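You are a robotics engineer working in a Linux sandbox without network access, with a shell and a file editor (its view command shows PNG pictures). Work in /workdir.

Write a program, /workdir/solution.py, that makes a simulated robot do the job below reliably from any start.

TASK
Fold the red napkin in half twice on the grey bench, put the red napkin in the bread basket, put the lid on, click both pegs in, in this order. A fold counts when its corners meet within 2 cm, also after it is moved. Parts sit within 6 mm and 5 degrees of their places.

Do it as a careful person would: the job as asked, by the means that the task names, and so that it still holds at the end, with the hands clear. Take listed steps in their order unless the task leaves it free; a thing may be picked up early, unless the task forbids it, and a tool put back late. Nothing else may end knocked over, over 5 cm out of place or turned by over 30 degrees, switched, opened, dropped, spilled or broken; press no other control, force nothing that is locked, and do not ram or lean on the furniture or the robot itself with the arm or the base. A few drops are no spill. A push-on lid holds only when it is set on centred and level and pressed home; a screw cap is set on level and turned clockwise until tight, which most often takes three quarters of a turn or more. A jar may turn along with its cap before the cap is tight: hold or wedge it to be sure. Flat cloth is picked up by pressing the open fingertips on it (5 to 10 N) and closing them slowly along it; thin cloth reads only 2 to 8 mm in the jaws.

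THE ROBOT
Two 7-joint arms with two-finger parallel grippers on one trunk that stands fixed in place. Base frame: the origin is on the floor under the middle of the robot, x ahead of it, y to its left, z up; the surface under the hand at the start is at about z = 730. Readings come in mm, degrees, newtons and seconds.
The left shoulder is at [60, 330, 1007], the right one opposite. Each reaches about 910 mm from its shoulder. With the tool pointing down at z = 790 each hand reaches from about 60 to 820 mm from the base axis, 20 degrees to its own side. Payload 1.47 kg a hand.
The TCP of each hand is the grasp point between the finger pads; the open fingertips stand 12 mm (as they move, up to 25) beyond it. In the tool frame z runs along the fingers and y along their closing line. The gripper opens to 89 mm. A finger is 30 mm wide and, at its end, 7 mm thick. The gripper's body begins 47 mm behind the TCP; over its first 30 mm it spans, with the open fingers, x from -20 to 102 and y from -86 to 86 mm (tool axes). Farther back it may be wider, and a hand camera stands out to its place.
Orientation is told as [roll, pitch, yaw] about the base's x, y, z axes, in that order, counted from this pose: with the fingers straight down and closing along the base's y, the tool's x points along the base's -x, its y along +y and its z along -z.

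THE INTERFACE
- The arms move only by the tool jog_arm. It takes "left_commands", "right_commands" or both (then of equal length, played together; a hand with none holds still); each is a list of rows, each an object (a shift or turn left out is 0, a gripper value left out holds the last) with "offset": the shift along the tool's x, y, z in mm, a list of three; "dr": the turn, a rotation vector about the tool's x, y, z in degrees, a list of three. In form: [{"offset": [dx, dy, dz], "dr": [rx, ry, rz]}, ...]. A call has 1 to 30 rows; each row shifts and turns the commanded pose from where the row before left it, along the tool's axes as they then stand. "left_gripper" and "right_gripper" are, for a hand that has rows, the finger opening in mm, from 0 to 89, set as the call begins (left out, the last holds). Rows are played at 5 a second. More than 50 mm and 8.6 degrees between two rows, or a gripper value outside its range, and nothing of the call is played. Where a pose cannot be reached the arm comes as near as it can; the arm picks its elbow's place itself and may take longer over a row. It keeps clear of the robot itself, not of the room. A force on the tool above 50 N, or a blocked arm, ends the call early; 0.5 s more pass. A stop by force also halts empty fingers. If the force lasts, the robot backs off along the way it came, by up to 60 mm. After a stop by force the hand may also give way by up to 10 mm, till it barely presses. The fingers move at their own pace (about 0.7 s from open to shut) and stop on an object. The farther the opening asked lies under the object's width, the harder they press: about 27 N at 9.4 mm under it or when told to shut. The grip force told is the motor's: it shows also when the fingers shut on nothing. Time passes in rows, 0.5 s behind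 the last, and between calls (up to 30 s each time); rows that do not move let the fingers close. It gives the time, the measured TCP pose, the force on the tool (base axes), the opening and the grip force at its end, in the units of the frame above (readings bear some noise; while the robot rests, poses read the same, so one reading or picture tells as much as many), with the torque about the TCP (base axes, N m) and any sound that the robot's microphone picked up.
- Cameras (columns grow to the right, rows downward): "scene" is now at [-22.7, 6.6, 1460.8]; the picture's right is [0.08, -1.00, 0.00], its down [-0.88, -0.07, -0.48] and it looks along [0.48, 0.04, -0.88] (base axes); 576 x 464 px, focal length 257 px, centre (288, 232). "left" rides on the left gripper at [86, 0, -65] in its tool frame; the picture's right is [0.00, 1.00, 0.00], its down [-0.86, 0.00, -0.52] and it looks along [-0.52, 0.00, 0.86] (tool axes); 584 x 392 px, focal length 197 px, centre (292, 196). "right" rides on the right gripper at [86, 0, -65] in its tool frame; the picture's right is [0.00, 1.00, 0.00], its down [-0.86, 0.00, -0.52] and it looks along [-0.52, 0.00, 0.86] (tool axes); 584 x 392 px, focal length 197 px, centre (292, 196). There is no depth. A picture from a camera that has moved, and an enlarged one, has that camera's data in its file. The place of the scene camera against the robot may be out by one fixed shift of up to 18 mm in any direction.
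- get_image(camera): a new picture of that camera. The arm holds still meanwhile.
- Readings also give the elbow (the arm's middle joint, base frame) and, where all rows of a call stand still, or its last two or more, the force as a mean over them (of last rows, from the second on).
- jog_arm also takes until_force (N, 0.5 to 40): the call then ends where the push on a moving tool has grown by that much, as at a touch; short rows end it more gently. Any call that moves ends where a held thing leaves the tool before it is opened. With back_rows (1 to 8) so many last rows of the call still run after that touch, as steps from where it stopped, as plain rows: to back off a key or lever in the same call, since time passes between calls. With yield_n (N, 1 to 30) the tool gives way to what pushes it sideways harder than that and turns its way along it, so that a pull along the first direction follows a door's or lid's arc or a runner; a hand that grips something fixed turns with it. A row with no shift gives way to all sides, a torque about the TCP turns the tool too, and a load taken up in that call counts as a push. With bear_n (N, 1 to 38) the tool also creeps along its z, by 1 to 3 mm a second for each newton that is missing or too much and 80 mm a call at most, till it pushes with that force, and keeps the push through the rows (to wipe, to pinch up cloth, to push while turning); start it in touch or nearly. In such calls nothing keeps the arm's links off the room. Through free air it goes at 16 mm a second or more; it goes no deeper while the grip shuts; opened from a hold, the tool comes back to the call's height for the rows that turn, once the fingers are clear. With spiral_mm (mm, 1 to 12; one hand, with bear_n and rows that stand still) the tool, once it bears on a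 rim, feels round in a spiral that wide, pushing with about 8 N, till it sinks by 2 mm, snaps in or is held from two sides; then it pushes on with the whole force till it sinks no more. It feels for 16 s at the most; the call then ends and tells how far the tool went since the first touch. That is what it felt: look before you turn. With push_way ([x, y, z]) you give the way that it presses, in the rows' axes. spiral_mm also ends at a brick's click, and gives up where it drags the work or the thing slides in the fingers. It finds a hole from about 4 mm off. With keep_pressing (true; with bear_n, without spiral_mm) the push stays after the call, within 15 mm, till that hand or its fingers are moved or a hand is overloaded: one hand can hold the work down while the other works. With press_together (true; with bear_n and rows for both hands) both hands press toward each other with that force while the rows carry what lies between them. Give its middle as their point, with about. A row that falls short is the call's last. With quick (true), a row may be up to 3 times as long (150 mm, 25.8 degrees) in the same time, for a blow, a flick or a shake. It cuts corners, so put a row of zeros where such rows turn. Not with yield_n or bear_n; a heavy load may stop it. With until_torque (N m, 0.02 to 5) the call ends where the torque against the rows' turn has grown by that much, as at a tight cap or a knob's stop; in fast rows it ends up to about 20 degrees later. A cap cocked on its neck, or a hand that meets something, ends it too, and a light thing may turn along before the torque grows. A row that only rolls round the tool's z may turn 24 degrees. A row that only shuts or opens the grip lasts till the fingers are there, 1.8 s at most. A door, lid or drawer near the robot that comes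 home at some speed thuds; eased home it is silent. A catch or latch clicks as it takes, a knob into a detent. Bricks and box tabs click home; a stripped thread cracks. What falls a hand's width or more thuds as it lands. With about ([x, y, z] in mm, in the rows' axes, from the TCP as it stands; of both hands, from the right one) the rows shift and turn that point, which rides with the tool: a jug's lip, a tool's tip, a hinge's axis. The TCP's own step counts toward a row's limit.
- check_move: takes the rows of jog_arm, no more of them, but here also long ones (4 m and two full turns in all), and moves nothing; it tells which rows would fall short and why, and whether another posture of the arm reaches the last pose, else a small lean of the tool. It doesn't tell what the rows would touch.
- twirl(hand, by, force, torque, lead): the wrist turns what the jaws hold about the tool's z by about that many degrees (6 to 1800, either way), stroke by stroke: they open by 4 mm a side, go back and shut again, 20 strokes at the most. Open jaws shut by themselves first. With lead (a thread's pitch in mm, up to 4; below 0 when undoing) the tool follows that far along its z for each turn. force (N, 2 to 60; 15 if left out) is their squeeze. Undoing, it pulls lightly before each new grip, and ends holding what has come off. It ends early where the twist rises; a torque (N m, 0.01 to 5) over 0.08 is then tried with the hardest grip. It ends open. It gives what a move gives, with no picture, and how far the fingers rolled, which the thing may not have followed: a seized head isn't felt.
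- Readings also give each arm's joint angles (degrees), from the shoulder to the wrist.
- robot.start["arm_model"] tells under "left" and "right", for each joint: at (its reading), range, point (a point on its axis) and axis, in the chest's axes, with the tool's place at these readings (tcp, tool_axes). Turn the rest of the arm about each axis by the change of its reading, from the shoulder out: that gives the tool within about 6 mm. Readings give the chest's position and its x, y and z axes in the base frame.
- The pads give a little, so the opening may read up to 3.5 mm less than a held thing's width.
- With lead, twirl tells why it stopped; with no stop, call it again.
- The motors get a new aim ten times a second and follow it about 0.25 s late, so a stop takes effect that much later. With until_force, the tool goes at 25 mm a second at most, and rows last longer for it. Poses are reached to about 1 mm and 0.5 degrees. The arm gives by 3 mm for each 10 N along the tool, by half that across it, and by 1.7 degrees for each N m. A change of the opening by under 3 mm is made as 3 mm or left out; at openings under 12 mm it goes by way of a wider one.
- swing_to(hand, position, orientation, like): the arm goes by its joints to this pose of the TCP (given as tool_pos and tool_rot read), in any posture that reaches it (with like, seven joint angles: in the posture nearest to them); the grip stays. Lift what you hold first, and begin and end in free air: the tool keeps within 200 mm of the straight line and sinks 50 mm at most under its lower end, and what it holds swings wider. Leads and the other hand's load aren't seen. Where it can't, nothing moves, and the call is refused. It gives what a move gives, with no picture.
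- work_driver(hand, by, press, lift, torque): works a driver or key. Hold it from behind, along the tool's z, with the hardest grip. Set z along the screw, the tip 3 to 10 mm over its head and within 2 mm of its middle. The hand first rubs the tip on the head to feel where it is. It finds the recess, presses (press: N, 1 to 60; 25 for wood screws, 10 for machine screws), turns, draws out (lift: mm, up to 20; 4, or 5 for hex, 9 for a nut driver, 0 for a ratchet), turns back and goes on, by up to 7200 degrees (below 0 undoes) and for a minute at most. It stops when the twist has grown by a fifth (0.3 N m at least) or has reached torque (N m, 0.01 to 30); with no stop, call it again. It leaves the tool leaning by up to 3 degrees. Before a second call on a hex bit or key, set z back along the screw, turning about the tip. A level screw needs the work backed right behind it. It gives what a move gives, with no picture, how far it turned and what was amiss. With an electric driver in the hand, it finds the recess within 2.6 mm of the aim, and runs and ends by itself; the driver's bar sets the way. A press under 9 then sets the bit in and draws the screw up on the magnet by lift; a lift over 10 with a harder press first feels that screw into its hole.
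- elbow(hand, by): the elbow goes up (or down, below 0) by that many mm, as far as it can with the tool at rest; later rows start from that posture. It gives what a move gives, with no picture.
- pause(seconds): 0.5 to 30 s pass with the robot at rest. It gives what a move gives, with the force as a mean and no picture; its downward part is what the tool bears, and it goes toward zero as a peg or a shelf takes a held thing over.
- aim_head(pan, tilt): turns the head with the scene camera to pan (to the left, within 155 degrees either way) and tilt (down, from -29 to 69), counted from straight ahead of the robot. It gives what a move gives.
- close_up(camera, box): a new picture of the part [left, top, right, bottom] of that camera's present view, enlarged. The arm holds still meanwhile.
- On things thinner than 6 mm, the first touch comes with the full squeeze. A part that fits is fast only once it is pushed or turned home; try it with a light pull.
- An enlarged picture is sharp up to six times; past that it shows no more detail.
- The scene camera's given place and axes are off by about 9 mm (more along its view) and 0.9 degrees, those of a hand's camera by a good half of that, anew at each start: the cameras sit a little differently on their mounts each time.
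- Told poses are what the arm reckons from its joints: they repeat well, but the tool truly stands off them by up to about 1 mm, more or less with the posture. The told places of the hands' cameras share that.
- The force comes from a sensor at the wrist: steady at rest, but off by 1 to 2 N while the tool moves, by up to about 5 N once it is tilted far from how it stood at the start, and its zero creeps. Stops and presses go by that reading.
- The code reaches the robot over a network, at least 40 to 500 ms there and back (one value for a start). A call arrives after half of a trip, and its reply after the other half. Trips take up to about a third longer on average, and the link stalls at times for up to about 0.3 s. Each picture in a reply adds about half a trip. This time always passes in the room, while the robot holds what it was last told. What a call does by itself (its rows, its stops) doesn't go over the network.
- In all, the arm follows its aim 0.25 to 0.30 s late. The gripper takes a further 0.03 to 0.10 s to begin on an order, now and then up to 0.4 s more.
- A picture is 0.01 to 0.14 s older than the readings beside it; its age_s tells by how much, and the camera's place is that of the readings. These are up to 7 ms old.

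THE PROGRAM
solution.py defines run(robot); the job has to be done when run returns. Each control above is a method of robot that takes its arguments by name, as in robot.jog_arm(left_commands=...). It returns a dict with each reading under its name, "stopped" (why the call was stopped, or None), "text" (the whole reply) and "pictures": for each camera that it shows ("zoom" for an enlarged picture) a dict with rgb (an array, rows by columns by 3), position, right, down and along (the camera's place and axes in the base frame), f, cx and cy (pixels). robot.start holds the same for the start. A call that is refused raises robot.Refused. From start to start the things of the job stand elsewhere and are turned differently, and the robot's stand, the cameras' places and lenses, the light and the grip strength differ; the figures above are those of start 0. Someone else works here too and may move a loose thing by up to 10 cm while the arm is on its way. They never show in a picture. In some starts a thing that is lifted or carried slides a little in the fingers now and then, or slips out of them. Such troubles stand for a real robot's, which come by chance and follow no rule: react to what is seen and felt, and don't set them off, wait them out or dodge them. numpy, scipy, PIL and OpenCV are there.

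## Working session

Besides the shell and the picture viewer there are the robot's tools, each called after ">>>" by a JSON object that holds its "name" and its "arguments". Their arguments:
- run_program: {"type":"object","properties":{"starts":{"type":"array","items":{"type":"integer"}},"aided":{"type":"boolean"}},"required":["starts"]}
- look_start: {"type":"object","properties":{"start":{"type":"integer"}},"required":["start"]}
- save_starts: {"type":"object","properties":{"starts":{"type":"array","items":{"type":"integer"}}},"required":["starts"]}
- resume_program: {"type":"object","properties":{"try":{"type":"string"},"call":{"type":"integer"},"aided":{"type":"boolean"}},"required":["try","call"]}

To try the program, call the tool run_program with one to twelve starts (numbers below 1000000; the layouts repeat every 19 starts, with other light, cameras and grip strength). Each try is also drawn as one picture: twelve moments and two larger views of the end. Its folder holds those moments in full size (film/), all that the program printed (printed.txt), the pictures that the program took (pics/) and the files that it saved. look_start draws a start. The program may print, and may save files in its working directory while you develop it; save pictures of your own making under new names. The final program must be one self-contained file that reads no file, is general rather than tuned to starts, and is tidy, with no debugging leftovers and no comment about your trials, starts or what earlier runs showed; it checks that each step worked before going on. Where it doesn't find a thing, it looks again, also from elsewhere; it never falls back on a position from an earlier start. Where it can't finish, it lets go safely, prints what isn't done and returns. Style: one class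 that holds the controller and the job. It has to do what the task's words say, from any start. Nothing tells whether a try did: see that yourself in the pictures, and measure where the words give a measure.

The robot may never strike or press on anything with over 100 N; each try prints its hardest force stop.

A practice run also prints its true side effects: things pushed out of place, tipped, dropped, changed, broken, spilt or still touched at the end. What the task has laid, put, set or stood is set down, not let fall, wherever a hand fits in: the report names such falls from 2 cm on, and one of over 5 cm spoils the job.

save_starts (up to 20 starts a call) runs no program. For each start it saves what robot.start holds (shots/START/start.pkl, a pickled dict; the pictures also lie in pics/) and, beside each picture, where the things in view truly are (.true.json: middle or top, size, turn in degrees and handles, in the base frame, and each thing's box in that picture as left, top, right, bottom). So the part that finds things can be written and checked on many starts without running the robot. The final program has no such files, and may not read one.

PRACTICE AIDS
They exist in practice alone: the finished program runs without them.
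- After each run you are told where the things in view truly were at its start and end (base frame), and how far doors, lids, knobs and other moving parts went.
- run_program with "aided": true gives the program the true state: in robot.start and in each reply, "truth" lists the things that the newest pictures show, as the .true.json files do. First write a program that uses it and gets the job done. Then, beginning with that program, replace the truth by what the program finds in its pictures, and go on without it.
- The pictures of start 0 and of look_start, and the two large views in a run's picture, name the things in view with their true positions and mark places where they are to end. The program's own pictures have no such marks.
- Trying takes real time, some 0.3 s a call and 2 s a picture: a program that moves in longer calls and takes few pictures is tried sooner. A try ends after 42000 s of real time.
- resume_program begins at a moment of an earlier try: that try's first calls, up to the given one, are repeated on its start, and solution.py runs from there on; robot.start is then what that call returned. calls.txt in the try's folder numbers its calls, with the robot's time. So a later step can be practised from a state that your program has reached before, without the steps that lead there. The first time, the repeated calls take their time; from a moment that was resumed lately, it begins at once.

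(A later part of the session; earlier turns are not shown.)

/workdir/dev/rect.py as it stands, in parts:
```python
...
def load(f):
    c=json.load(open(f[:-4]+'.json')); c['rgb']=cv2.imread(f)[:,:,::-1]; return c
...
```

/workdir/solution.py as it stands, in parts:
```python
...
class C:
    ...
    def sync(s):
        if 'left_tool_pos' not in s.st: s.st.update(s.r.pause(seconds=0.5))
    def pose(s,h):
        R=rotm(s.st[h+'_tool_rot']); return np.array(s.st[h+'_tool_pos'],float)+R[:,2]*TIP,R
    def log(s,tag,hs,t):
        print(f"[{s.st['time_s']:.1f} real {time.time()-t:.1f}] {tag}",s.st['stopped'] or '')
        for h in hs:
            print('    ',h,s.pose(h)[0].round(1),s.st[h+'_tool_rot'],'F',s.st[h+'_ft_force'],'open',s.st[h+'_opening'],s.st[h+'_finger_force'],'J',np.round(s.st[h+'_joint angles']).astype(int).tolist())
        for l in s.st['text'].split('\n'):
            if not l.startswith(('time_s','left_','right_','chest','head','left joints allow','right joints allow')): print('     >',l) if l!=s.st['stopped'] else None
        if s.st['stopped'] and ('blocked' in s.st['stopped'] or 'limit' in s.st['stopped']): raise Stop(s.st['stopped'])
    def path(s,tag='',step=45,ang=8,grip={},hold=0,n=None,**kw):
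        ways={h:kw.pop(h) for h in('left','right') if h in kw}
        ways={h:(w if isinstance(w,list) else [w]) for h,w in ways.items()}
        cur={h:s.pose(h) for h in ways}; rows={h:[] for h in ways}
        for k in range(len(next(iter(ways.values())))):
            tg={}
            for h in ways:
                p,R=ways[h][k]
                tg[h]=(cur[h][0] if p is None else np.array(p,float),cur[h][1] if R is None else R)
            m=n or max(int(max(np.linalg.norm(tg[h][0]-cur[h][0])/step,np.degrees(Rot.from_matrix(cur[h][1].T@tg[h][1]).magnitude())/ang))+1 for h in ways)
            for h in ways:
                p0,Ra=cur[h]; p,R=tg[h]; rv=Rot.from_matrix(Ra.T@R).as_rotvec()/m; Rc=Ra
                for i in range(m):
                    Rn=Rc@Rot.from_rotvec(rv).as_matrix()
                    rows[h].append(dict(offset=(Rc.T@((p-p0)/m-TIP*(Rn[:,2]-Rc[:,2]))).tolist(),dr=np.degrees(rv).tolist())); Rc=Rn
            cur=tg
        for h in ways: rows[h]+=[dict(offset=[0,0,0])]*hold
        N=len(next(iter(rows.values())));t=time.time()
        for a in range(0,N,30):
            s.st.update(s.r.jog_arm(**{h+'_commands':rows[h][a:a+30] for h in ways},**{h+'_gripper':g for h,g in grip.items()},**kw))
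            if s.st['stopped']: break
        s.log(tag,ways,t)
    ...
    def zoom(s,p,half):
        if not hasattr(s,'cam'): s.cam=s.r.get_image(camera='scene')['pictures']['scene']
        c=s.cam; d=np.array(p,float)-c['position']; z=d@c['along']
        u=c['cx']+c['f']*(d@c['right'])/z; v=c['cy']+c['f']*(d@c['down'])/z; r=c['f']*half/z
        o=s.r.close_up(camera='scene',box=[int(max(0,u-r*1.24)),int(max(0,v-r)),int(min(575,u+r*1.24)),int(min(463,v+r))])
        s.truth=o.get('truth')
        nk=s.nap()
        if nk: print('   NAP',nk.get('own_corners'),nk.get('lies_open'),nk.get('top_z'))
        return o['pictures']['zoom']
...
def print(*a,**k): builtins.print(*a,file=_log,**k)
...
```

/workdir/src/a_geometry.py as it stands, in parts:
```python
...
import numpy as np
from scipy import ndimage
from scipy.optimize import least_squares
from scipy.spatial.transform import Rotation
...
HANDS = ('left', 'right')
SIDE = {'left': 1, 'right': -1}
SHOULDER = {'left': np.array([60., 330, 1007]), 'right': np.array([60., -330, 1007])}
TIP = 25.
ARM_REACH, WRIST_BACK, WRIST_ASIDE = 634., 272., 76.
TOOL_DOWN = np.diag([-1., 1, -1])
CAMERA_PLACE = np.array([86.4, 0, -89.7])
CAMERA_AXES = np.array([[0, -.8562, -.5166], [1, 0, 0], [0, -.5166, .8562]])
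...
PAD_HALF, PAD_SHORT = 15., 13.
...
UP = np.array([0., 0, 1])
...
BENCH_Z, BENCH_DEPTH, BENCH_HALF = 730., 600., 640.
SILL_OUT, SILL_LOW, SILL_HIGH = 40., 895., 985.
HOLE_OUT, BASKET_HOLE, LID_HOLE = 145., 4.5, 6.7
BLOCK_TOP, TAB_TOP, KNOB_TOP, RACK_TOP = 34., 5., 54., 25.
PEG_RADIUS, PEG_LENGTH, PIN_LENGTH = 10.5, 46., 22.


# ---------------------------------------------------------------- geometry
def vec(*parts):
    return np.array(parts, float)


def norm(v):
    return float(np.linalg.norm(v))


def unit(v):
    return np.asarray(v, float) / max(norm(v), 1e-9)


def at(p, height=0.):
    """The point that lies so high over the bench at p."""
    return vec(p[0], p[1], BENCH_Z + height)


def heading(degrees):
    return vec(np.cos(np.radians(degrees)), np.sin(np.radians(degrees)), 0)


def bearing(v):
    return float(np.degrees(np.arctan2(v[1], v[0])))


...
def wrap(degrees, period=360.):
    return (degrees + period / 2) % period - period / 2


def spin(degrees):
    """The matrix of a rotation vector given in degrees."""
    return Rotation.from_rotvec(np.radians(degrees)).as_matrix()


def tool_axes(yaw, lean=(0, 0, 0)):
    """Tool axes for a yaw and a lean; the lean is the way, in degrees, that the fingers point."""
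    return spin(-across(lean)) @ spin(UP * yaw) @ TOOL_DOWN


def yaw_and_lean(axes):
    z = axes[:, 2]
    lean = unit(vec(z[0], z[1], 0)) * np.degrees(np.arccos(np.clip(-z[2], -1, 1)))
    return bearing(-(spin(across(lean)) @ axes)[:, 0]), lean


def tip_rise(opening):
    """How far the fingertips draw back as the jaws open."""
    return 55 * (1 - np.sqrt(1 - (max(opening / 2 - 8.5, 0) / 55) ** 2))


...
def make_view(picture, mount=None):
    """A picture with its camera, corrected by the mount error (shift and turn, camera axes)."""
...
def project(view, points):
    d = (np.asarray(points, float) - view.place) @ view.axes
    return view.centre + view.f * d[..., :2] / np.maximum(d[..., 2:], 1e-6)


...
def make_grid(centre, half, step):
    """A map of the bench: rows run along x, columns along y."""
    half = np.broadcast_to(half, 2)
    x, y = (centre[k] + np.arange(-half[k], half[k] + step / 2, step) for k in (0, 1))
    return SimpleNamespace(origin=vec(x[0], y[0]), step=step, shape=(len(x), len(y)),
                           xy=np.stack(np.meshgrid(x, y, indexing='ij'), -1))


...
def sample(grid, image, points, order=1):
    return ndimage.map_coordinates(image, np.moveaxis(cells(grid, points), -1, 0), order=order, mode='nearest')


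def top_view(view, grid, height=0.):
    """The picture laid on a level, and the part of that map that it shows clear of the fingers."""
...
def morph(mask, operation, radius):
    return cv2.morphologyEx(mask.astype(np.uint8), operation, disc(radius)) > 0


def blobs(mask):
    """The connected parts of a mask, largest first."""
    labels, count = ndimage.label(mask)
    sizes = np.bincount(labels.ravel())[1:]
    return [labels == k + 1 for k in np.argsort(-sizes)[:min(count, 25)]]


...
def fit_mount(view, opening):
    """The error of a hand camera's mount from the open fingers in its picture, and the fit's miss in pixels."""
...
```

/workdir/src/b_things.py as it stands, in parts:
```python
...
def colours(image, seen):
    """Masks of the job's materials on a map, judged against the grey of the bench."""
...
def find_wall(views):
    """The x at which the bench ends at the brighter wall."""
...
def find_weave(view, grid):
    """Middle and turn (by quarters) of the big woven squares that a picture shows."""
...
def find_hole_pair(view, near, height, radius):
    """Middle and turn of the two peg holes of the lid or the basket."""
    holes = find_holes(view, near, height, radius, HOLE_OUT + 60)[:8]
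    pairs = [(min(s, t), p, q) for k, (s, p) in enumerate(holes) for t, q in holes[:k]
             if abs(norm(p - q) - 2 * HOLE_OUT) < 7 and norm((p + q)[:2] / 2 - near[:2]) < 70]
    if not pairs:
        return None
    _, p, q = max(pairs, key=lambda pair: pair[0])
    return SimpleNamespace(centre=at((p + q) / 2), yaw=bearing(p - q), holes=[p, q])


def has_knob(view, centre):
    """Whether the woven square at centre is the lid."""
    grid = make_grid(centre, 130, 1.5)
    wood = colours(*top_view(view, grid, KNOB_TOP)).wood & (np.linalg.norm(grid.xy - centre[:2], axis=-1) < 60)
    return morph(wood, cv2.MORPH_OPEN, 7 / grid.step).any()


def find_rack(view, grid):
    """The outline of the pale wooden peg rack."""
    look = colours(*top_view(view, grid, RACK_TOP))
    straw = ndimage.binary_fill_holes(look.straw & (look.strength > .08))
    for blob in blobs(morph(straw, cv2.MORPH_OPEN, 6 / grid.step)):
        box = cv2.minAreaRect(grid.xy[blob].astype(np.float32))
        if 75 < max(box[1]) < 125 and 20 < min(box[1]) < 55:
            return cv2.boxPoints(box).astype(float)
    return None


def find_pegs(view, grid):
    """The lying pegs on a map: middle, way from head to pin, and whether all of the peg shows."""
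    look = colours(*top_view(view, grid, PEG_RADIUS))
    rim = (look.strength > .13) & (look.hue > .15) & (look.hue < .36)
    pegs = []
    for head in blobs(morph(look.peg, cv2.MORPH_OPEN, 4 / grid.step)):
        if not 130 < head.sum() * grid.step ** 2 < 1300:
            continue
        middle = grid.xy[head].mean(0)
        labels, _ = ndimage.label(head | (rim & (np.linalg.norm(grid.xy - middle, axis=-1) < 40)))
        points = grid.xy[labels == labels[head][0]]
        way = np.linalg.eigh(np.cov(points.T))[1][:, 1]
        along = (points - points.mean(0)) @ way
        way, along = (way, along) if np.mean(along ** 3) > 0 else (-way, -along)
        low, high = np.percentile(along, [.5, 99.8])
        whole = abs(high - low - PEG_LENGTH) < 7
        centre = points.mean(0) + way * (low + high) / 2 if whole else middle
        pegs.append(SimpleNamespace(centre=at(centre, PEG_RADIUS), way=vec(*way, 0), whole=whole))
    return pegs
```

```bash
cd /workdir; cat > src/a_hand.py <<'E'


# ---------------------------------------------------------------- the hand's shape and reach

def make_pose(tip, yaw, lean=(0, 0, 0)):
    return SimpleNamespace(tip=vec(*tip), yaw=float(yaw), lean=vec(*lean), axes=tool_axes(yaw, lean))


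def shifted(pose, shift):
    return make_pose(pose.tip + shift, pose.yaw, pose.lean)


def between(a, b, share):
    return make_pose(a.tip + share * (b.tip - a.tip), a.yaw + share * (b.yaw - a.yaw), a.lean + share * (b.lean - a.lean))


def outward(hand, point):
    return unit(at(point) - at(SHOULDER[hand]))


def wrist_yaw(hand, point, yaw):
    """The same yaw, counted the way that the wrist can roll to it, and its distance from mid range."""
    middle = bearing(outward(hand, point)) + 180
    return middle + wrap(yaw - middle), abs(wrap(yaw - middle))


def overreach(hand, pose):
    """How far beyond the arm's reach a pose lies (below 0: within)."""
    z, arm = pose.axes[:, 2], pose.tip - SHOULDER[hand]
    return norm(arm - WRIST_BACK * z - WRIST_ASIDE * unit(arm - z * (arm @ z))) - ARM_REACH


def fingertips(pose, opening):
    """The corners of both fingertips."""
    corners = [(x, side * y, -tip_rise(opening)) for x in (-PAD_HALF, PAD_HALF) for side in (-1, 1)
               for y in (opening / 2, opening / 2 + 7)]
    return pose.tip + np.array(corners) @ pose.axes.T


def hull(pose, opening):
    """Points on the outside of a hand."""
    links = [(x, side * (52 + .39 * opening) * share, z) for x in (-20, 20) for side in (-1, 1)
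             for z, share in ((-40, .7), (-72, 1), (-105, 1))]
    camera = [(x, y, z) for x in (65, 102) for y in (-25, 25) for z in (-72, -115)]
    box = [(-77, y, z) for y in (-30, 30) for z in (-115, -145, -175)]
    body = [(*(50 * heading(a)[:2]), z) for a in range(0, 360, 45) for z in range(-120, -330, -40)]
    return np.vstack([fingertips(pose, opening), pose.tip + np.array(links + camera + box + body) @ pose.axes.T])


def box_distance(points, centre, yaw, half, rounding=0.):
    """The distance of points from a box that lies on the bench (below 0: inside)."""
    d = (np.asarray(points, float)[..., :2] - centre[:2]) @ np.column_stack([heading(yaw), heading(yaw + 90)])[:2]
    q = abs(d) - vec(*half) + rounding
    return np.linalg.norm(np.maximum(q, 0), axis=-1) + np.minimum(q.max(-1), 0) - rounding


def weave_distance(points, thing):
    return np.minimum(box_distance(points, thing.centre, thing.yaw, (thing.half, thing.half), 35),
                      box_distance(points, thing.centre, thing.yaw, (HOLE_OUT + 14, 17)))
E
cat > src/d_control.py <<'E'


class Job:
    """The controller and the job. A step that goes wrong raises RuntimeError and is tried again."""

    def __init__(self, robot):
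        self.robot = robot
        self.state = dict(robot.start)
        self.mount = {}
        self.wall = None
        self.lid = self.basket = self.rack = None
        self.pegs = []
        self.heap = None

    # ------------------------------------------------------------ moving

    def pose(self, hand):
        axes = Rotation.from_euler('xyz', self.state[hand + '_tool_rot'], degrees=True).as_matrix() @ TOOL_DOWN
        tip = vec(*self.state[hand + '_tool_pos']) + TIP * axes[:, 2]
        yaw, lean = yaw_and_lean(axes)
        rolled = bearing(outward(hand, tip)) + 180 + SIDE[hand] * self.state[hand + '_joint angles'][6]
        return make_pose(tip, rolled + wrap(yaw - rolled), lean)

    def opening(self, hand):
        return self.state[hand + '_opening']

    def force(self, hand):
        return vec(*self.state[hand + '_ft_force'])

    def wall_overlap(self, pose, opening):
        """How far a hand would stand in the safety margin of the wall and its sill (below 0: clear)."""
        points = hull(pose, opening)
        limit = np.select([points[:, 2] < SILL_LOW, points[:, 2] < SILL_HIGH], [-8, -SILL_OUT - 10], 10)
        return float(np.max(points[:, 0] - self.wall - limit))

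    def aim(self, hand, tip, yaw, opening=0, lean=(0, 0, 0)):
        """A pose at tip that leans as little as the arm's reach and the wall allow."""
        pose = make_pose(tip, wrist_yaw(hand, tip, yaw)[0], lean)
        for _ in range(45):
            if overreach(hand, pose) > 0:
                pose = make_pose(tip, pose.yaw, pose.lean + outward(hand, tip))
            elif self.wall is not None and self.wall_overlap(pose, opening) > 0:
                pose = make_pose(tip, pose.yaw, pose.lean + vec(1, 0, 0))
            else:
                break
        return pose

    def hover(self, hand, pose, height, opening):
        """A pose over the given one, drawn toward the robot as far as reach and wall ask."""
        pose = shifted(pose, UP * height)
        while overreach(hand, pose) > 0:
            pose = shifted(pose, -3 * outward(hand, pose.tip))
        return shifted(pose, vec(-max(0, self.wall_overlap(pose, opening)), 0, 0))

    def jog(self, rows, grip=None, **options):
        """Play rows for one or both hands. Gives the reason of a stop, if any."""
        arguments = {hand + '_commands': hand_rows for hand, hand_rows in rows.items()}
        for hand in rows if grip is not None else ():
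            arguments[hand + '_gripper'] = float(grip[hand] if isinstance(grip, dict) else grip)
        self.state.update(self.robot.jog_arm(**arguments, **options))
        stopped = self.state['stopped'] or ''
        if 'blocked' in stopped or 'passed its limit' in stopped:
            raise RuntimeError(stopped)
        return stopped

    def hold(self, hands, rows=1, grip=None, **options):
        """Stand still, while the fingers move or the hands bear down."""
        return self.jog({hand: [{'offset': [0, 0, 0]}] * rows for hand in hands}, grip, **options)

    def move(self, ways, step=45., grip=None, settle=0, **options):
        """Take one or both hands through their poses together. Gives the reason of a stop, if any."""
        ways = {hand: [self.pose(hand)] + (way if isinstance(way, list) else [way]) for hand, way in ways.items()}
        rows = {hand: [] for hand in ways}
        for leg in range(len(next(iter(ways.values()))) - 1):
            ends = {hand: way[leg:leg + 2] for hand, way in ways.items()}
            count = 1 + int(max(max(norm(b.tip - a.tip) / step, np.hypot(b.yaw - a.yaw, norm(b.lean - a.lean)) / 8)
                                for a, b in ends.values()))
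            for hand, (a, b) in ends.items():
                poses = [between(a, b, k / count) for k in range(count + 1)]
                for p, q in zip(poses, poses[1:]):
                    shift = q.tip - p.tip - TIP * (q.axes[:, 2] - p.axes[:, 2])
                    turn = Rotation.from_matrix(p.axes.T @ q.axes).as_rotvec()
                    rows[hand].append({'offset': (p.axes.T @ shift).tolist(), 'dr': np.degrees(turn).tolist()})
        rows = {hand: hand_rows + [{'offset': [0, 0, 0]}] * settle for hand, hand_rows in rows.items()}
        for first in range(0, len(next(iter(rows.values()))), 30):
            stopped = self.jog({hand: hand_rows[first:first + 30] for hand, hand_rows in rows.items()}, grip, **options)
            if stopped:
                return stopped
        return ''

    def go(self, ways, step=45., grip=None, settle=0, within=8.):
        """Move, and make sure that the hands arrive."""
        goals = {hand: way[-1] if isinstance(way, list) else way for hand, way in ways.items()}
        for _ in range(3):
            stopped = self.move(ways, step, grip, settle)
            if not stopped and all(norm(self.pose(hand).tip - goal.tip) < within for hand, goal in goals.items()):
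                return
            ways = self.remaining(ways) if stopped else goals
        raise RuntimeError('a hand does not get to its place')

    def remaining(self, ways):
        """What is left of the ways after a stop."""
        hand, way = next(iter(ways.items()))
        if not isinstance(way, list):
            return ways
        tip = self.pose(hand).tip
        detours = [norm(tip - a.tip) + norm(b.tip - tip) - norm(b.tip - a.tip) for a, b in zip(way, way[1:])]
        passed = next((k + 1 for k, detour in enumerate(detours) if detour < 2), 0)
        return {hand: way[passed:] for hand, way in ways.items()}

    def route(self, hand, goal, opening, height=110.):
        """The way up from the bench, across, and down to a pose."""
        start = self.pose(hand)
        return [self.hover(hand, pose, max(0, BENCH_Z + height - pose.tip[2]), opening) for pose in (start, goal)] + [goal]

    def travel(self, goals, grip=None, height=110., settle=0):
        """Bring hands to their poses over the things on the bench."""
        widest = {hand: max(self.opening(hand), (grip[hand] if isinstance(grip, dict) else grip) or 0) for hand in goals}
        self.go({hand: self.route(hand, goal, widest[hand], height) for hand, goal in goals.items()}, grip=grip, settle=settle)

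    def rest_pose(self, hand):
        return make_pose((400, SIDE[hand] * 440, 1010), 180 + SIDE[hand] * 90)

    def rest(self, *hands):
        """Bring hands out of the way, each to its own side."""
        goals = {hand: self.rest_pose(hand) for hand in hands}
        goals = {hand: goal for hand, goal in goals.items() if norm(self.pose(hand).tip - goal.tip) > 20}
        if goals:
            self.travel(goals)

    def make_room(self, hand, point):
        """Send the other hand away if it stands near where this one is to work."""
        other = HANDS[hand == 'left']
        if SIDE[hand] * (min(point[1], self.pose(hand).tip[1], key=lambda y: SIDE[hand] * y) - self.pose(other).tip[1]) < 330:
            self.rest(other)

    def straighten(self, hand):
        """Give an arm its plain elbow-up posture, high over the bench."""
        now = self.pose(hand)
        place = vec(380, SIDE[hand] * 330, 1080)
        self.go({hand: [make_pose((min(now.tip[0], 450), now.tip[1], max(now.tip[2], 1000)), now.yaw, now.lean),
                        make_pose(place, now.yaw)]}, within=40.)
        self.state.update(self.robot.swing_to(hand=hand, position=(place + UP * TIP).tolist(),
                                              orientation=[0, 0, 180 + SIDE[hand] * 20], like=[5, -10, 0, 120, 0, 70, 0]))

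    # ------------------------------------------------------------ looking

    def picture(self, hand, centre=None, half=None):
        """A picture by a hand's camera; with centre and half, enlarged to that part of the bench."""
        if centre is None:
            return make_view(self.robot.get_image(camera=hand)['pictures'][hand], self.mount[hand])
        pose, lens = self.pose(hand), self.lens[hand]
        camera = SimpleNamespace(place=pose.tip + pose.axes @ CAMERA_PLACE, axes=pose.axes @ CAMERA_AXES, f=lens.f, centre=lens.centre)
        uv = project(camera, [centre + half * heading(a) for a in range(0, 360, 30)])
        size = vec(*lens.rgb.shape[1::-1])
        low, high = np.clip(uv.min(0), 0, size), np.clip(uv.max(0), 0, size)
        span = size * np.clip(((high - low) / size).max(), 1 / 6, 1)
        low = np.clip((low + high - span) / 2, 0, size - span)
        reply = self.robot.close_up(camera=hand, box=[int(round(v)) for v in (*low, *(low + span))])
        return make_view(reply['pictures']['zoom'], self.mount[hand])

    def viewpoint(self, hand, centre, distance, yaw=None, pitch=13.):
        """A pose that has the camera so far over centre, or as near to that as is safe."""
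        yaw = 180 + SIDE[hand] * 90 if yaw is None else yaw
        lean = -heading(yaw) * pitch
        tip = centre + UP * distance - tool_axes(yaw, lean) @ CAMERA_PLACE
        return self.hover(hand, make_pose(tip, wrist_yaw(hand, tip, yaw)[0], lean), 0, 89)

    def look(self, hand, centre, half, distance, yaw=None, pitch=13., grip=None):
        goal = self.viewpoint(hand, centre, distance, yaw, pitch)
        self.make_room(hand, goal.tip)
        self.travel({hand: goal}, grip, settle=2)
        return self.picture(hand, centre, half)

    def calibrate(self):
        """Find how each hand camera truly sits, from the open fingers in its picture."""
        self.lens = {hand: make_view(self.robot.get_image(camera=hand)['pictures'][hand]) for hand in HANDS}
        if min(self.opening(hand) for hand in HANDS) < 88:
            self.hold(HANDS, 4, grip=89)
        for hand in HANDS:
            (u, v), f, fits = self.lens[hand].centre, self.lens[hand].f, []
            for _ in range(5):
                box = [int(u - .57 * f), int(v - .03 * f), int(u + .57 * f), int(v + .73 * f)]
                fits.append(fit_mount(make_view(self.robot.close_up(camera=hand, box=box)['pictures']['zoom']), self.opening(hand)))
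                if fits[-1][1] < .3:
                    break
                self.go({hand: shifted(self.pose(hand), vec(-25, SIDE[hand] * 40, 10))}, settle=2)
            mount, miss = min(fits, key=lambda fit: fit[1])
            self.mount[hand] = mount if miss < .5 else np.zeros(6)

    def bench_grid(self, step=2.):
        return make_grid((self.wall - BENCH_DEPTH / 2, 0), (BENCH_DEPTH / 2 - 4, BENCH_HALF + 120), step)

    def survey(self, shift=0.):
        """Map the bench from high above: wall, lid, basket, rack, pegs and napkin."""
        high = lambda hand, y: make_pose((440 + shift, y + shift, 1130), 180 + SIDE[hand] * 90)
        self.travel({'left': high('left', 540), 'right': high('right', -480)}, settle=2)
        views = [self.picture(hand) for hand in HANDS]
        self.travel({'left': high('left', 130)}, settle=2)
        views.append(self.picture('left'))
        self.wall = find_wall(views) or self.wall
        if self.wall is None:
            raise RuntimeError('the far edge of the bench is not seen')
        grid = self.bench_grid()
        sightings = [(view, weave) for view in views for weave in find_weave(view, grid)]
        sightings.sort(key=lambda pair: (not pair[1].whole, norm(at(pair[0].place) - pair[1].centre)))
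        found = {}
        for view, weave in sightings:
            if all(norm(weave.centre - other.centre) > 150 for other in found.values()):
                found.setdefault('lid' if has_knob(view, weave.centre) else 'basket', weave)
        if len(found) < 2:
            raise RuntimeError('the lid or the basket is not seen')
        self.lid = SimpleNamespace(**vars(found['lid']), half=129., level=TAB_TOP, hole=LID_HOLE)
        self.basket = SimpleNamespace(**vars(found['basket']), half=123., level=BLOCK_TOP, hole=BASKET_HOLE)
        racks = [(view, rack) for view in views for rack in find_racks(view, grid)
                 if min(weave_distance(rack.centre, thing) for thing in (self.lid, self.basket)) > 10]
        if racks:
            self.rack = min(racks, key=lambda pair: norm(at(pair[0].place) - pair[1].centre))[1]
        self.pegs = []
        for view in views:
            self.note_pegs(view, grid, forget=False)
        self.heap = max((find_napkin(view, grid) for view in views), key=len)

    def note_pegs(self, view, grid, forget=True):
        """Enter the pegs that a picture shows in the map, and strike out those that it shows to be gone."""
        found = [peg for peg in find_pegs(view, grid) if self.wall - BENCH_DEPTH < peg.centre[0] < self.wall]
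        if forget:
            shown = ndimage.binary_erosion(top_view(view, grid)[1], iterations=int(12 / grid.step)).astype(float)
            self.pegs = [peg for peg in self.pegs if not sample(grid, shown, [peg.centre], 0)[0]]
        for peg in found:
            twins = [other for other in self.pegs if norm(other.centre - peg.centre) < 18]
            if peg.whole or not twins:
                self.pegs = [other for other in self.pegs if all(other is not twin for twin in twins)] + [peg]
        return found

    def locate(self, hand, thing):
        """Measure the lid or the basket by its two holes."""
        for shift in ((0, 0, 0), (30, 0, 0), (-30, 30, 0)):
            view = self.look(hand, at(thing.centre + shift, thing.level), 195, 390)
            pair = find_hole_pair(view, thing.centre, thing.level, thing.hole)
            if pair:
                vars(thing).update(vars(pair))
                return view
            weaves = find_weave(self.picture(hand), make_grid(thing.centre, 300, 2.))
            if weaves:
                thing.centre = min((weave.centre for weave in weaves), key=lambda centre: norm(centre - thing.centre))
        raise RuntimeError('the holes of the lid or the basket are not seen')

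    def clearance(self, points, but=()):
        """The distance of points from the things on the bench."""
        distances = [weave_distance(points, thing) for thing in (self.lid, self.basket) if all(thing is not b for b in but)]
        distances += [box_distance(points, peg.centre, bearing(peg.way), (PEG_LENGTH / 2, PEG_RADIUS), 5)
                      for peg in self.pegs if all(peg is not b for b in but)]
        if self.rack:
            distances.append(box_distance(points, self.rack.centre, self.rack.yaw, (46, 17)))
        return np.min(distances, 0)

    def free_spot(self, hands, room, cost, but=(), edge=None, back=110.):
        """The cheapest place within easy reach that has so much room around it, or None."""
        xy = self.bench_grid(5.).xy.reshape(-1, 2)
        fits = (self.clearance(xy, but) > room) & (xy[:, 0] > self.wall - BENCH_DEPTH + (edge or room))
        fits &= (xy[:, 0] < self.wall - back) & (abs(xy[:, 1]) < BENCH_HALF - (edge or room) * .6)
        for hand in hands:
            fits &= abs(np.linalg.norm(xy - SHOULDER[hand][:2], axis=1) - 450) < 225
        if self.heap is not None and len(self.heap):
            fits[fits] = spatial.cKDTree(self.heap).query(xy[fits])[0] > room
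        return at(xy[fits][np.argmin(cost(xy[fits]))]) if fits.any() else None
E
python3 - <<'E'
import re
s=open('/workdir/src/a_geometry.py').read()
s=s.replace("from scipy import ndimage\n","from scipy import ndimage, spatial\n")
open('/workdir/src/a_geometry.py','w').write(s)
s=open('/workdir/src/b_things.py').read()
a=s.index('def find_rack('); b=s.index('def find_pegs(')
s=s[:a]+'''def find_racks(view, grid):
    """Middle and turn of whatever looks like the pale wooden peg rack."""
    look = colours(*top_view(view, grid, RACK_TOP))
    straw = ndimage.binary_fill_holes(look.straw & (look.strength > .08))
    racks = []
    for blob in blobs(morph(straw, cv2.MORPH_OPEN, 6 / grid.step)):
        middle, (length, width), turn = cv2.minAreaRect(grid.xy[blob].astype(np.float32))
        if 75 < max(length, width) < 125 and 20 < min(length, width) < 55:
            racks.append(SimpleNamespace(centre=at(middle), yaw=turn + 90 * (width > length)))
    return racks


def find_napkin(view, grid):
    """Points of the napkin, wherever it lies."""
    red = morph(colours(*top_view(view, grid, 10.)).napkin, cv2.MORPH_CLOSE, 6 / grid.step)
    parts = blobs(morph(red, cv2.MORPH_OPEN, 5 / grid.step))
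    return grid.xy[parts[0]][::5] if parts else np.zeros((0, 2))


'''+s[b:]
s=s.replace("abs(norm(p - q) - 2 * HOLE_OUT) < 7","abs(norm(p - q) - 2 * HOLE_OUT) < 4.5")
open('/workdir/src/b_things.py','w').write(s)
E
cat > src/e_rigid.py <<'E'

    # ------------------------------------------------------------ the lid

    def set_down(self, hand, pose, early=14., late=5., force=4.):
        """Lower what a hand holds till it touches, about at pose. Gives how far over pose that was."""
        self.travel({hand: shifted(pose, UP * early)}, height=early + pose.tip[2] - BENCH_Z)
        self.move({hand: shifted(pose, -UP * late)}, step=4., until_force=force)
        return self.pose(hand).tip[2] - pose.tip[2]

    def let_go(self, hand, opening, rise=60.):
        """Open a little and rise."""
        self.hold([hand], 1, grip=opening)
        pose = self.pose(hand)
        self.go({hand: [shifted(pose, -25 * pose.axes[:, 2]), self.hover(hand, pose, rise, opening)]}, step=25.)

    def carry_lid(self, hand, centre, yaw, level=0.):
        """Take the lid by its knob and set it down at centre, with its holes along yaw, so high over the bench."""
        lid = self.lid
        self.locate(hand, lid)
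        options = [(wrist_yaw(hand, lid.centre, lid.yaw + 90 + a), wrist_yaw(hand, centre, yaw + 90 + b))
                   for a in (0, 180) for b in (0, 180)]
        (pick_yaw, _), (put_yaw, _) = min(options, key=lambda o: max(o[0][1], o[1][1], 110) + .3 * abs(o[0][0] - o[1][0]))
        pick = self.aim(hand, at(lid.centre, KNOB_GRIP), pick_yaw, 50)
        self.travel({hand: shifted(pick, UP * 45)}, grip=50, settle=1)
        pair = find_hole_pair(self.picture(hand), lid.centre, TAB_TOP, LID_HOLE)
        if not pair or norm(pair.centre - lid.centre) > 8:
            raise RuntimeError('the lid is no longer where it was')
        pick = shifted(pick, pair.centre - lid.centre)
        self.go({hand: shifted(pick, UP * 22)})
        if self.move({hand: pick}, step=6., until_force=8):
            raise RuntimeError('the fingers landed on the knob')
        self.hold([hand], 1, grip=0)
        if not 12 < self.opening(hand) < 36:
            raise RuntimeError('the knob was missed')
        held = self.pose(hand)
        put = make_pose(at(centre, held.tip[2] - BENCH_Z + level), put_yaw, spin(UP * (put_yaw - pick_yaw)) @ held.lean)
        self.make_room(hand, centre)
        high = KNOB_GRIP + 75
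        self.go({hand: shifted(held, UP * 75)}, step=20.)
        self.go({hand: make_pose(at(centre, high), put.yaw, put.lean)}, step=30., settle=2)
        if self.opening(hand) < 12:
            raise RuntimeError('the lid slipped out')
        lid.centre, lid.yaw = at(centre), yaw
        pair = find_hole_pair(self.picture(hand), centre, TAB_TOP + self.pose(hand).tip[2] - held.tip[2], LID_HOLE)
        if pair:
            now = self.pose(hand)
            turn = wrap(yaw - pair.yaw, 180)
            put = make_pose(at(centre, put.tip[2] - BENCH_Z) + spin(UP * turn) @ (at(now.tip) - pair.centre), now.yaw + turn, now.lean)
        early = self.set_down(hand, put, early=26.)
        self.let_go(hand, 50)
        return early

    # ------------------------------------------------------------ the pegs

    def examine(self, peg):
        """Look at a peg from close above. Gives the peg as it lies now, or None."""
        centre = peg.centre
        for _ in range(3):
            view = self.look('left', centre, 60, 200, pitch=0., grip=40)
            found = self.note_pegs(view, make_grid(centre, 60, .5))
            if not found:
                found = self.note_pegs(self.look('left', centre, 190, 380), make_grid(centre, 190, 1.2))
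            elif min(norm(peg.centre - centre) for peg in found) < 30:
                return min(found, key=lambda peg: norm(peg.centre - centre))
            if not found:
                return None
            centre = min((peg.centre for peg in found), key=lambda place: norm(place - centre))
        return None

    def peg_grips(self, peg, by_pin=False):
        """Ways for the left hand to take a lying peg as (cost, pose, opening), best first."""
        way = bearing(peg.way)
        kinds = [(PIN_GRIP, way + 180, 26, 0)] if by_pin else [
            (offset, way + turn + flip + askew, opening + abs(askew) / 4, cost + abs(askew) / 2)
            for offset, turn, opening, cost in ((-11, 0, 38, 0), (PIN_GRIP, 0, 26, 6), (0, 90, 62, 8))
            for flip in (0, 180) for askew in (0, -12, 12, -24, 24)]
        grips = []
        for offset, yaw, opening, cost in kinds:
            pose = self.aim('left', at(peg.centre + offset * peg.way, 5), yaw, opening)
            lowest = min(fingertips(pose, width)[:, 2].min() for width in (opening, 8 if offset > 0 else 21))
            pose = shifted(pose, UP * (BENCH_Z + 1.5 - lowest))
            room = self.clearance(np.vstack([fingertips(pose, opening * share) for share in (1, .6)]), [peg]).min()
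            roll = wrist_yaw('left', pose.tip, yaw)[1]
            cost += 3 * abs(pose.lean @ heading(yaw + 90)) + .3 * norm(pose.lean) + 6 * max(0, 6 - room) + .03 * roll
            cost += 100 * (roll > 160) + 100 * (max(overreach('left', pose), self.wall_overlap(pose, opening)) > 3)
            grips.append((cost, pose, opening))
        return sorted(grips, key=lambda grip: grip[0])

    def take_peg(self, peg, pose, opening):
        """Close the left hand on a lying peg and lift it. Gives the pose at which it was taken."""
        self.travel({'left': shifted(pose, -pose.axes[:, 2] * 26)}, grip=opening, height=80.)
        if self.move({'left': pose}, step=6., until_force=8) and self.pose('left').tip[2] > pose.tip[2] + 4:
            raise RuntimeError('the fingers landed on something beside the peg')
        self.hold(['left'], 1, grip=0)
        held = self.pose('left')
        self.go({'left': self.hover('left', held, 45, opening)}, step=20.)
        if self.opening('left') < 4:
            raise RuntimeError('the peg was missed')
        self.pegs = [other for other in self.pegs if other is not peg]
        return held

    def move_peg(self, peg, spot):
        """Lay a peg at spot, with its head toward the robot's middle."""
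        _, pose, opening = self.peg_grips(peg)[0]
        held = self.take_peg(peg, pose, opening)
        turns = [wrap(way - bearing(peg.way)) + lap for way in (0, 45, -45, 90) for lap in (-360, 0, 360)]
        middle = bearing(outward('left', spot)) + 180
        turn = next((turn for turn in turns if abs(held.yaw + turn - middle) < 140), middle - held.yaw)
        rotation = spin(UP * turn)
        put = make_pose(at(spot, PEG_RADIUS) + rotation @ (held.tip - peg.centre), held.yaw + turn, rotation @ held.lean)
        self.make_room('left', spot)
        self.travel({'left': shifted(put, UP * 14)}, height=90.)
        if self.opening('left') < 4:
            raise RuntimeError('the peg slipped out')
        self.set_down('left', put, late=1.5, force=3.)
        self.let_go('left', opening)
        self.pegs.append(SimpleNamespace(centre=at(spot, PEG_RADIUS), way=rotation @ peg.way, whole=True))

    def hand_over(self, insert, seat):
        """Pass the peg, held by its pin, to the right hand, so that it hangs upright at the pose insert."""
        head_way, place = unit((0, -1, 1)), vec(430, -20, 930)
        give = make_pose(place, 270, (0, -45, 0))
        top = place - give.axes[:, 2] * (PEG_RADIUS - 1.5) + head_way * (PIN_GRIP + PEG_LENGTH / 2)
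        frame = tool_axes(180, (0, 45, 0)) @ tool_axes(insert.yaw).T
        take = make_pose(top + frame @ (insert.tip - seat), *yaw_and_lean(frame @ insert.axes))
        take.yaw = wrist_yaw('right', take.tip, take.yaw)[0]
        self.travel({'left': give, 'right': shifted(take, head_way * 60)}, grip={'left': 0, 'right': 40})
        if self.opening('left') < 4:
            raise RuntimeError('the peg slipped out')
        self.go({'left': give, 'right': shifted(take, head_way * 22)}, settle=1)
        if self.move({'right': take}, step=6., until_force=6):
            raise RuntimeError('the right hand met the peg end on')
        self.hold(['right'], 1, grip=0)
        if not 14 < self.opening('right') < 25:
            raise RuntimeError('the right hand missed the peg')
        self.hold(['left'], 1, grip=40)
        self.go({'left': shifted(give, -give.axes[:, 2] * 60)}, step=20., settle=1)
E
cat > dev/debug.py <<'E'


import os, builtins, time, pickle, traceback, glob
_log = open('log.txt', 'a', buffering=1)
np.set_printoptions(suppress=True, linewidth=200, precision=1)
def log(*a): builtins.print(*a, file=_log)
class Proxy:
    def __init__(s, robot): s.r = robot; s.start = robot.start; s.Refused = robot.Refused; s.n = 0; s.t = 0; s.truth = robot.start.get('truth'); s.job = None
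    def __getattr__(s, name):
        f = getattr(s.r, name)
        def call(**kw):
            import sys
            fr = sys._getframe(1); names = []
            while fr and len(names) < 7:
                if fr.f_code.co_name not in ('jog', 'move', 'go', 'run', 'attempt', '<module>', '<dictcomp>', '<listcomp>', '<lambda>') and fr.f_code.co_filename.endswith('solution.py'): names.append(fr.f_code.co_name)
                fr = fr.f_back
            t = time.time(); o = f(**kw); s.n += 1; s.t = o.get('time_s', s.t)
            if o.get('truth'): s.truth = o['truth']
            txt = f"#{s.n} {s.t:.1f} r{time.time()-t:.1f} {'/'.join(names[::-1][-4:])} {name[:4]} " + ' '.join(f'{k}={v if not isinstance(v, list) or "commands" not in k else len(v)}'.replace('_commands', '').replace('_gripper', 'G') for k, v in kw.items())
            for h in HANDS:
                if h + '_commands' in kw or kw.get('hand') == h:
                    R = Rotation.from_euler('xyz', o[h + '_tool_rot'], degrees=True).as_matrix() @ TOOL_DOWN; y, l = yaw_and_lean(R)
                    txt += f"\n      {h[0]} {np.array(o[h+'_tool_pos'])+TIP*R[:,2]} y{y:.0f} l{l[:2].round()} F{o[h+'_ft_force']} o{o[h+'_opening']}/{o[h+'_finger_force']:.0f} J{np.round(o[h+'_joint angles']).astype(int).tolist()}"
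            if name not in ('close_up', 'get_image'):
                for l in o['text'].split('\n'):
                    if l and not l.startswith(('time_s', 'left_', 'right_', 'chest', 'head', 'left joints allow', 'right joints allow')): txt += '\n      > ' + l[:260]
            log(txt)
            return o
        return call
def mark(job, tag):
    d = {k: v for k, v in vars(job).items() if k not in ('robot', 'state')}
    pickle.dump(d, open(f'state_{tag}.pkl', 'wb')); log('MARK', tag, 'call', job.robot.n, 't', job.robot.t)
def restore(job, path):
    vars(job).update(pickle.load(open(path, 'rb')))
    if 'left_tool_pos' not in job.state: job.state.update(job.robot.pause(seconds=.5))
def start_no(): return int(os.getcwd().split('start')[-1].split('_')[0])
def truth(job, name):
    return [t for t in job.robot.truth or [] if t['name'] == name and 'centre' in t]
def run(robot):
    job = Job(Proxy(robot))
    try: main(job)
    except Exception as e:
        log(traceback.format_exc()); builtins.print('ERR', str(e)[:80])
E
python3 - <<'E'
s=open('/workdir/src/a_geometry.py').read()
s=s.replace("PEG_RADIUS, PEG_LENGTH, PIN_LENGTH = 10.5, 46., 22.\n","PEG_RADIUS, PEG_LENGTH, PIN_LENGTH = 10.5, 46., 22.\nKNOB_GRIP, PIN_GRIP, HEAD_GRIP = 34., 19., 14.\n")
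open('/workdir/src/a_geometry.py','w').write(s)
E
cat > build.sh <<'E'
#!/bin/sh
cd /workdir; cat src/*.py dev/debug.py "$@" > solution.py; python3 -c "import ast;ast.parse(open('solution.py').read())"
E
chmod +x build.sh
cat > dev/r1.py <<'E'
def dump_napkin(job):
    c = at(job.heap.mean(0), 8)
    job.make_room('right', c)
    p = job.aim('right', c, 180, 85)
    job.travel({'right': shifted(p, UP * 60)}, grip=85)
    job.move({'right': shifted(p, -UP * 15)}, step=10, until_force=8)
    job.hold(['right'], 1, grip=0)
    job.go({'right': [job.aim('right', at(c, 330), 180), make_pose((150, -60, 1060), 240)]}, within=60)
    job.go({'right': make_pose((120, -60, 900), 240)}, within=60)
    job.hold(['right'], 3, grip=80)
    job.heap = None
    job.rest('right')
def main(job):
    job.calibrate(); log(job.mount)
    for h in HANDS: job.straighten(h)
    job.survey(); log(job.wall, job.lid, job.basket, job.rack, job.pegs)
    job.locate('right', job.basket); job.locate('left', job.lid)
    dump_napkin(job); mark(job, 'a')
    for peg in list(job.pegs):
        if peg.centre[0] < job.wall - 200 and peg.centre[1] < 300:
            peg = job.examine(peg); log(peg)
            spot = job.free_spot(['left'], 55, lambda xy: np.maximum(0, 400 - xy[:, 1]) * 5 + np.linalg.norm(xy - peg.centre[:2], axis=1), [peg]); log('spot', spot)
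            job.move_peg(peg, spot)
    mark(job, 'b')
    spot = job.free_spot(HANDS, 175, lambda xy: np.hypot(xy[:, 0] - 450, xy[:, 1]), [job.lid], edge=140, back=180); log('spot', spot)
    log('early', job.carry_lid('left', spot, job.basket.yaw))
    job.locate('right', job.basket); mark(job, 'c')
    log('early', job.carry_lid('right', job.basket.centre, job.basket.yaw, BLOCK_TOP))
    job.look('right', at(job.basket.centre, 40), 195, 390)
    for hole in job.basket.holes: job.look('right', hole, 40, 200, pitch=0.)
    mark(job, 'd')
    peg = job.examine(job.pegs[0]); log(peg)
    cost, pose, op = job.peg_grips(peg, True)[0]; log('cost', cost)
    if cost > 12:
        job.move_peg(peg, job.free_spot(['left'], 70, lambda xy: np.hypot(xy[:, 0] - 450, xy[:, 1] - 100), [peg]))
        peg = job.examine(job.pegs[-1]); log(peg)
        cost, pose, op = job.peg_grips(peg, True)[0]; log('cost', cost)
    job.take_peg(peg, pose, op); mark(job, 'e')
    hole = job.basket.holes[0]; out = unit(at(hole) - job.basket.centre)
    yaw = min((bearing(out), bearing(-out)), key=lambda y: wrist_yaw('right', hole, y)[1])
    seat = at(hole, BLOCK_TOP + TAB_TOP + 24)
    insert = job.aim('right', seat - UP * HEAD_GRIP + out * 3, yaw, 30)
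    job.hand_over(insert, seat)
    job.picture('left', job.pose('right').tip, 50); job.picture('right', job.pose('right').tip, 50)
    mark(job, 'f')
    job.rest('left')
    job.travel({'right': shifted(insert, UP * 32)}, height=140, settle=1)
    job.picture('right', hole, 50); mark(job, 'g')
    job.move({'right': shifted(insert, -UP * 3)}, step=4, until_force=6)
    job.picture('right', hole, 50)
    job.hold(['right'], 3, bear_n=15, spiral_mm=4)
    job.picture('right', hole, 50)
    job.hold(['right'], 8, bear_n=36)
    job.picture('right', hole, 50)
    job.let_go('right', 36)
    job.look('right', hole, 40, 200, pitch=0.)
    job.rest('right')
E
./build.sh dev/r1.py
```

```text
(no output)
```

>>> {"name": "run_program", "arguments": {"starts": [20,24,26], "aided": true}}

```text
start 20: the program ran to its end; ended at 16 s after 8 calls; force stops 0; side effects: none; picture: runs/027_start20/film.png
truly, at the start (base frame, mm): red napkin middle [487.0, -15.0, 752.0], its own corners [[581.0, 15.0, 745.0], [512.0, -66.0, 731.0], [494.0, -62.0, 778.0], [433.0, 114.0, 731.0]], 26% lying open; grey bench top [525.0, 40.0, 730.0], turned -90.0 degrees; bread basket top [464.0, -425.0, 734.0], turned -170.0 degrees; bread basket middle [464.0, -425.0, 757.0], turned -170.0 degrees; woven basket lid middle [439.0, 481.0, 757.0], turned -178.0 degrees; red lid peg middle [617.0, 142.0, 740.0], turned 132.0 degrees; red lid peg middle [373.0, 201.0, 740.0], turned 159.0 degrees
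truly, at the end (base frame, mm): red napkin middle [487.0, -15.0, 752.0], its own corners [[581.0, 15.0, 745.0], [512.0, -66.0, 731.0], [494.0, -62.0, 778.0], [433.0, 114.0, 731.0]], 26% lying open; grey bench top [525.0, 40.0, 730.0], turned -90.0 degrees; bread basket top [464.0, -425.0, 734.0], turned -170.0 degrees; bread basket middle [464.0, -425.0, 757.0], turned -170.0 degrees; woven basket lid middle [439.0, 481.0, 757.0], turned -178.0 degrees; red lid peg middle [617.0, 142.0, 740.0], turned 132.0 degrees; red lid peg middle [373.0, 201.0, 740.0], turned 159.0 degrees
ERR unsupported operand type(s) for -: 'float' and 'NoneType'

start 24: the program ran to its end; ended at 14 s after 8 calls; force stops 0; side effects: none; picture: runs/027_start24/film.png
truly, at the start (base frame, mm): red napkin middle [521.0, -2.0, 752.0], its own corners [[640.0, 37.0, 731.0], [553.0, -67.0, 731.0], [514.0, -139.0, 731.0], [433.0, 129.0, 731.0]], 32% lying open; grey bench top [625.0, -10.0, 730.0], turned -90.0 degrees; bread basket top [653.0, -404.0, 734.0], turned -131.0 degrees; bread basket middle [653.0, -404.0, 757.0], turned -131.0 degrees; woven basket lid middle [503.0, 380.0, 757.0], turned -88.0 degrees; red lid peg middle [751.0, 239.0, 740.0], turned -43.0 degrees; red lid peg middle [724.0, 111.0, 740.0], turned -176.0 degrees
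truly, at the end (base frame, mm): red napkin middle [521.0, -2.0, 752.0], its own corners [[640.0, 37.0, 731.0], [553.0, -67.0, 731.0], [514.0, -139.0, 731.0], [433.0, 129.0, 731.0]], 32% lying open; grey bench top [625.0, -10.0, 730.0], turned -90.0 degrees; bread basket top [653.0, -404.0, 734.0], turned -131.0 degrees; bread basket middle [653.0, -404.0, 757.0], turned -131.0 degrees; woven basket lid middle [503.0, 380.0, 757.0], turned -88.0 degrees; red lid peg middle [751.0, 239.0, 740.0], turned -43.0 degrees; red lid peg middle [724.0, 111.0, 740.0], turned -176.0 degrees
ERR unsupported operand type(s) for -: 'float' and 'NoneType'

start 26: the program ran to its end; ended at 14 s after 8 calls; force stops 0; side effects: none; picture: runs/027_start26/film.png
truly, at the start (base frame, mm): red napkin middle [433.0, 115.0, 750.0], its own corners [[538.0, 172.0, 735.0], [468.0, 65.0, 731.0], [461.0, 59.0, 758.0], [303.0, 229.0, 731.0]], 31% lying open; grey bench top [525.0, 140.0, 730.0], turned -90.0 degrees; bread basket top [569.0, -302.0, 734.0], turned -31.0 degrees; bread basket middle [569.0, -302.0, 757.0], turned -31.0 degrees; woven basket lid middle [417.0, 485.0, 757.0], turned 6.0 degrees; red lid peg middle [606.0, 457.0, 740.0], turned 66.0 degrees; red lid peg middle [790.0, 425.0, 740.0], turned -79.0 degrees
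truly, at the end (base frame, mm): red napkin middle [433.0, 115.0, 750.0], its own corners [[538.0, 172.0, 735.0], [468.0, 65.0, 731.0], [461.0, 59.0, 758.0], [303.0, 229.0, 731.0]], 31% lying open; grey bench top [525.0, 140.0, 730.0], turned -90.0 degrees; bread basket top [569.0, -302.0, 734.0], turned -31.0 degrees; bread basket middle [569.0, -302.0, 757.0], turned -31.0 degrees; woven basket lid middle [417.0, 485.0, 757.0], turned 6.0 degrees; red lid peg middle [606.0, 457.0, 740.0], turned 66.0 degrees; red lid peg middle [790.0, 425.0, 740.0], turned -79.0 degrees
ERR unsupported operand type(s) for -: 'float' and 'NoneType'
```

```bash
cd /workdir; python3 - <<'E'
s=open('src/d_control.py').read()
s=s.replace("""        points = hull(pose, opening)
        limit =""","""        if self.wall is None:
            return 0.
        points = hull(pose, opening)
        limit =""").replace("elif self.wall is not None and self.wall_overlap(pose, opening) > 0","elif self.wall_overlap(pose, opening) > 0")
open('src/d_control.py','w').write(s)
E
./build.sh dev/r1.py; cat runs/027_start20/log.txt | head -20 | cut -c1-200
```

```text
#1 0.0 r0.8 main/calibrate get_ camera=left
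#2 0.0 r0.9 main/calibrate get_ camera=right
#3 0.0 r0.9 main/calibrate clos camera=left box=[179, 190, 404, 339]
#4 0.0 r1.0 main/calibrate clos camera=right box=[179, 190, 404, 339]
{'left': array([ 4.9, -0.1, -1.4, -0.1,  0.1, -0.3]), 'right': array([ 0.3, -0.9, -2.3, -0.2, -0.2, -0.4])}
#5 3.8 r4.6 main/straighten jog_ left=5
      l [ 380.3  329.1 1080.3] y-0 l[0. 0.] F[0.1, 0.1, -0.3] o88.8/0 J[32, -33, -22, 122, -12, 90, -166]
#6 9.0 r7.3 main/straighten swin hand=left position=[380.0, 330.0, 1105.0] orientation=[0, 0, 200] like=[5, -10, 0, 120, 0, 70, 0]
      l [ 379.9  330.2 1079.9] y-160 l[0. 0.] F[-0.1, -0.1, 0.0] o88.8/0 J[-12, -30, 8, 122, 4, 88, 15]
#7 11.5 r3.9 main/straighten jog_ right=8
      r [ 379.7 -330.3 1080. ] y0 l[0. 0.] F[-0.3, 0.1, 0.0] o88.8/0 J[12, -31, -8, 122, -4, 88, -176]
#8 16.3 r6.8 main/straighten swin hand=right position=[380.0, -330.0, 1105.0] orientation=[0, 0, 160] like=[5, -10, 0, 120, 0, 70, 0]
      r [ 379.8 -330.2 1079.8] y160 l[-0. -0.] F[0.1, 0.1, -0.1] o88.8/0 J[0, -30, 0, 122, 0, 88, 20]
Traceback (most recent call last):
  File "solution.py", line 842, in run
    try: main(job)
         ~~~~^^^^^
  File "solution.py", line 860, in main
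    job.survey(); log(job.wall, job.lid, job.basket, job.rack, job.pegs)
    ~~~~~~~~~~^^
```

>>> {"name": "run_program", "arguments": {"starts": [20,26], "aided": true}}

```text
start 20: the program ran to its end; ended at 94 s after 41 calls; force stops 0; side effects: bread napkin is still touched; picture: runs/028_start20/film.png
truly, at the start (base frame, mm): red napkin middle [487.0, -15.0, 752.0], its own corners [[581.0, 15.0, 745.0], [512.0, -66.0, 731.0], [494.0, -62.0, 778.0], [433.0, 114.0, 731.0]], 26% lying open; grey bench top [525.0, 40.0, 730.0], turned -90.0 degrees; bread basket top [464.0, -425.0, 734.0], turned -170.0 degrees; bread basket middle [464.0, -425.0, 757.0], turned -170.0 degrees; woven basket lid middle [439.0, 481.0, 757.0], turned -178.0 degrees; red lid peg middle [617.0, 142.0, 740.0], turned 132.0 degrees; red lid peg middle [373.0, 201.0, 740.0], turned 159.0 degrees
truly, at the end (base frame, mm): red napkin middle [138.0, -56.0, 737.0], its own corners [[119.0, 56.0, 741.0], [156.0, -87.0, 623.0], [155.0, -59.0, 744.0], [-18.0, -75.0, 741.0]], 23% lying open; grey bench top [525.0, 40.0, 730.0], turned -90.0 degrees; bread basket top [464.0, -425.0, 734.0], turned -170.0 degrees; bread basket middle [464.0, -425.0, 757.0], turned -170.0 degrees; woven basket lid middle [439.0, 481.0, 757.0], turned -178.0 degrees; red lid peg middle [685.0, 141.0, 741.0], turned 89.0 degrees; red lid peg middle [627.0, 398.0, 741.0], turned -91.0 degrees
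ERR the peg was missed

start 26: the program ran to its end; ended at 127 s after 68 calls; force stops 0; side effects: bread napkin is still touched; picture: runs/028_start26/film.png
truly, at the start (base frame, mm): red napkin middle [433.0, 115.0, 750.0], its own corners [[538.0, 172.0, 735.0], [468.0, 65.0, 731.0], [461.0, 59.0, 758.0], [303.0, 229.0, 731.0]], 31% lying open; grey bench top [525.0, 140.0, 730.0], turned -90.0 degrees; bread basket top [569.0, -302.0, 734.0], turned -31.0 degrees; bread basket middle [569.0, -302.0, 757.0], turned -31.0 degrees; woven basket lid middle [417.0, 485.0, 757.0], turned 6.0 degrees; red lid peg middle [606.0, 457.0, 740.0], turned 66.0 degrees; red lid peg middle [790.0, 425.0, 740.0], turned -79.0 degrees
truly, at the end (base frame, mm): red napkin middle [127.0, -56.0, 756.0], its own corners [[114.0, -67.0, 741.0], [187.0, 32.0, 666.0], [206.0, -73.0, 720.0], [76.0, -83.0, 745.0]], 23% lying open; grey bench top [525.0, 140.0, 730.0], turned -90.0 degrees; bread basket middle [569.0, -302.0, 757.0], turned -31.0 degrees; woven basket lid middle [569.0, -301.0, 792.0], turned -31.0 degrees; red lid peg middle [606.0, 457.0, 740.0], turned 66.0 degrees; red lid peg middle [808.0, 422.0, 741.0], turned -3.0 degrees
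ERR the peg was missed
```

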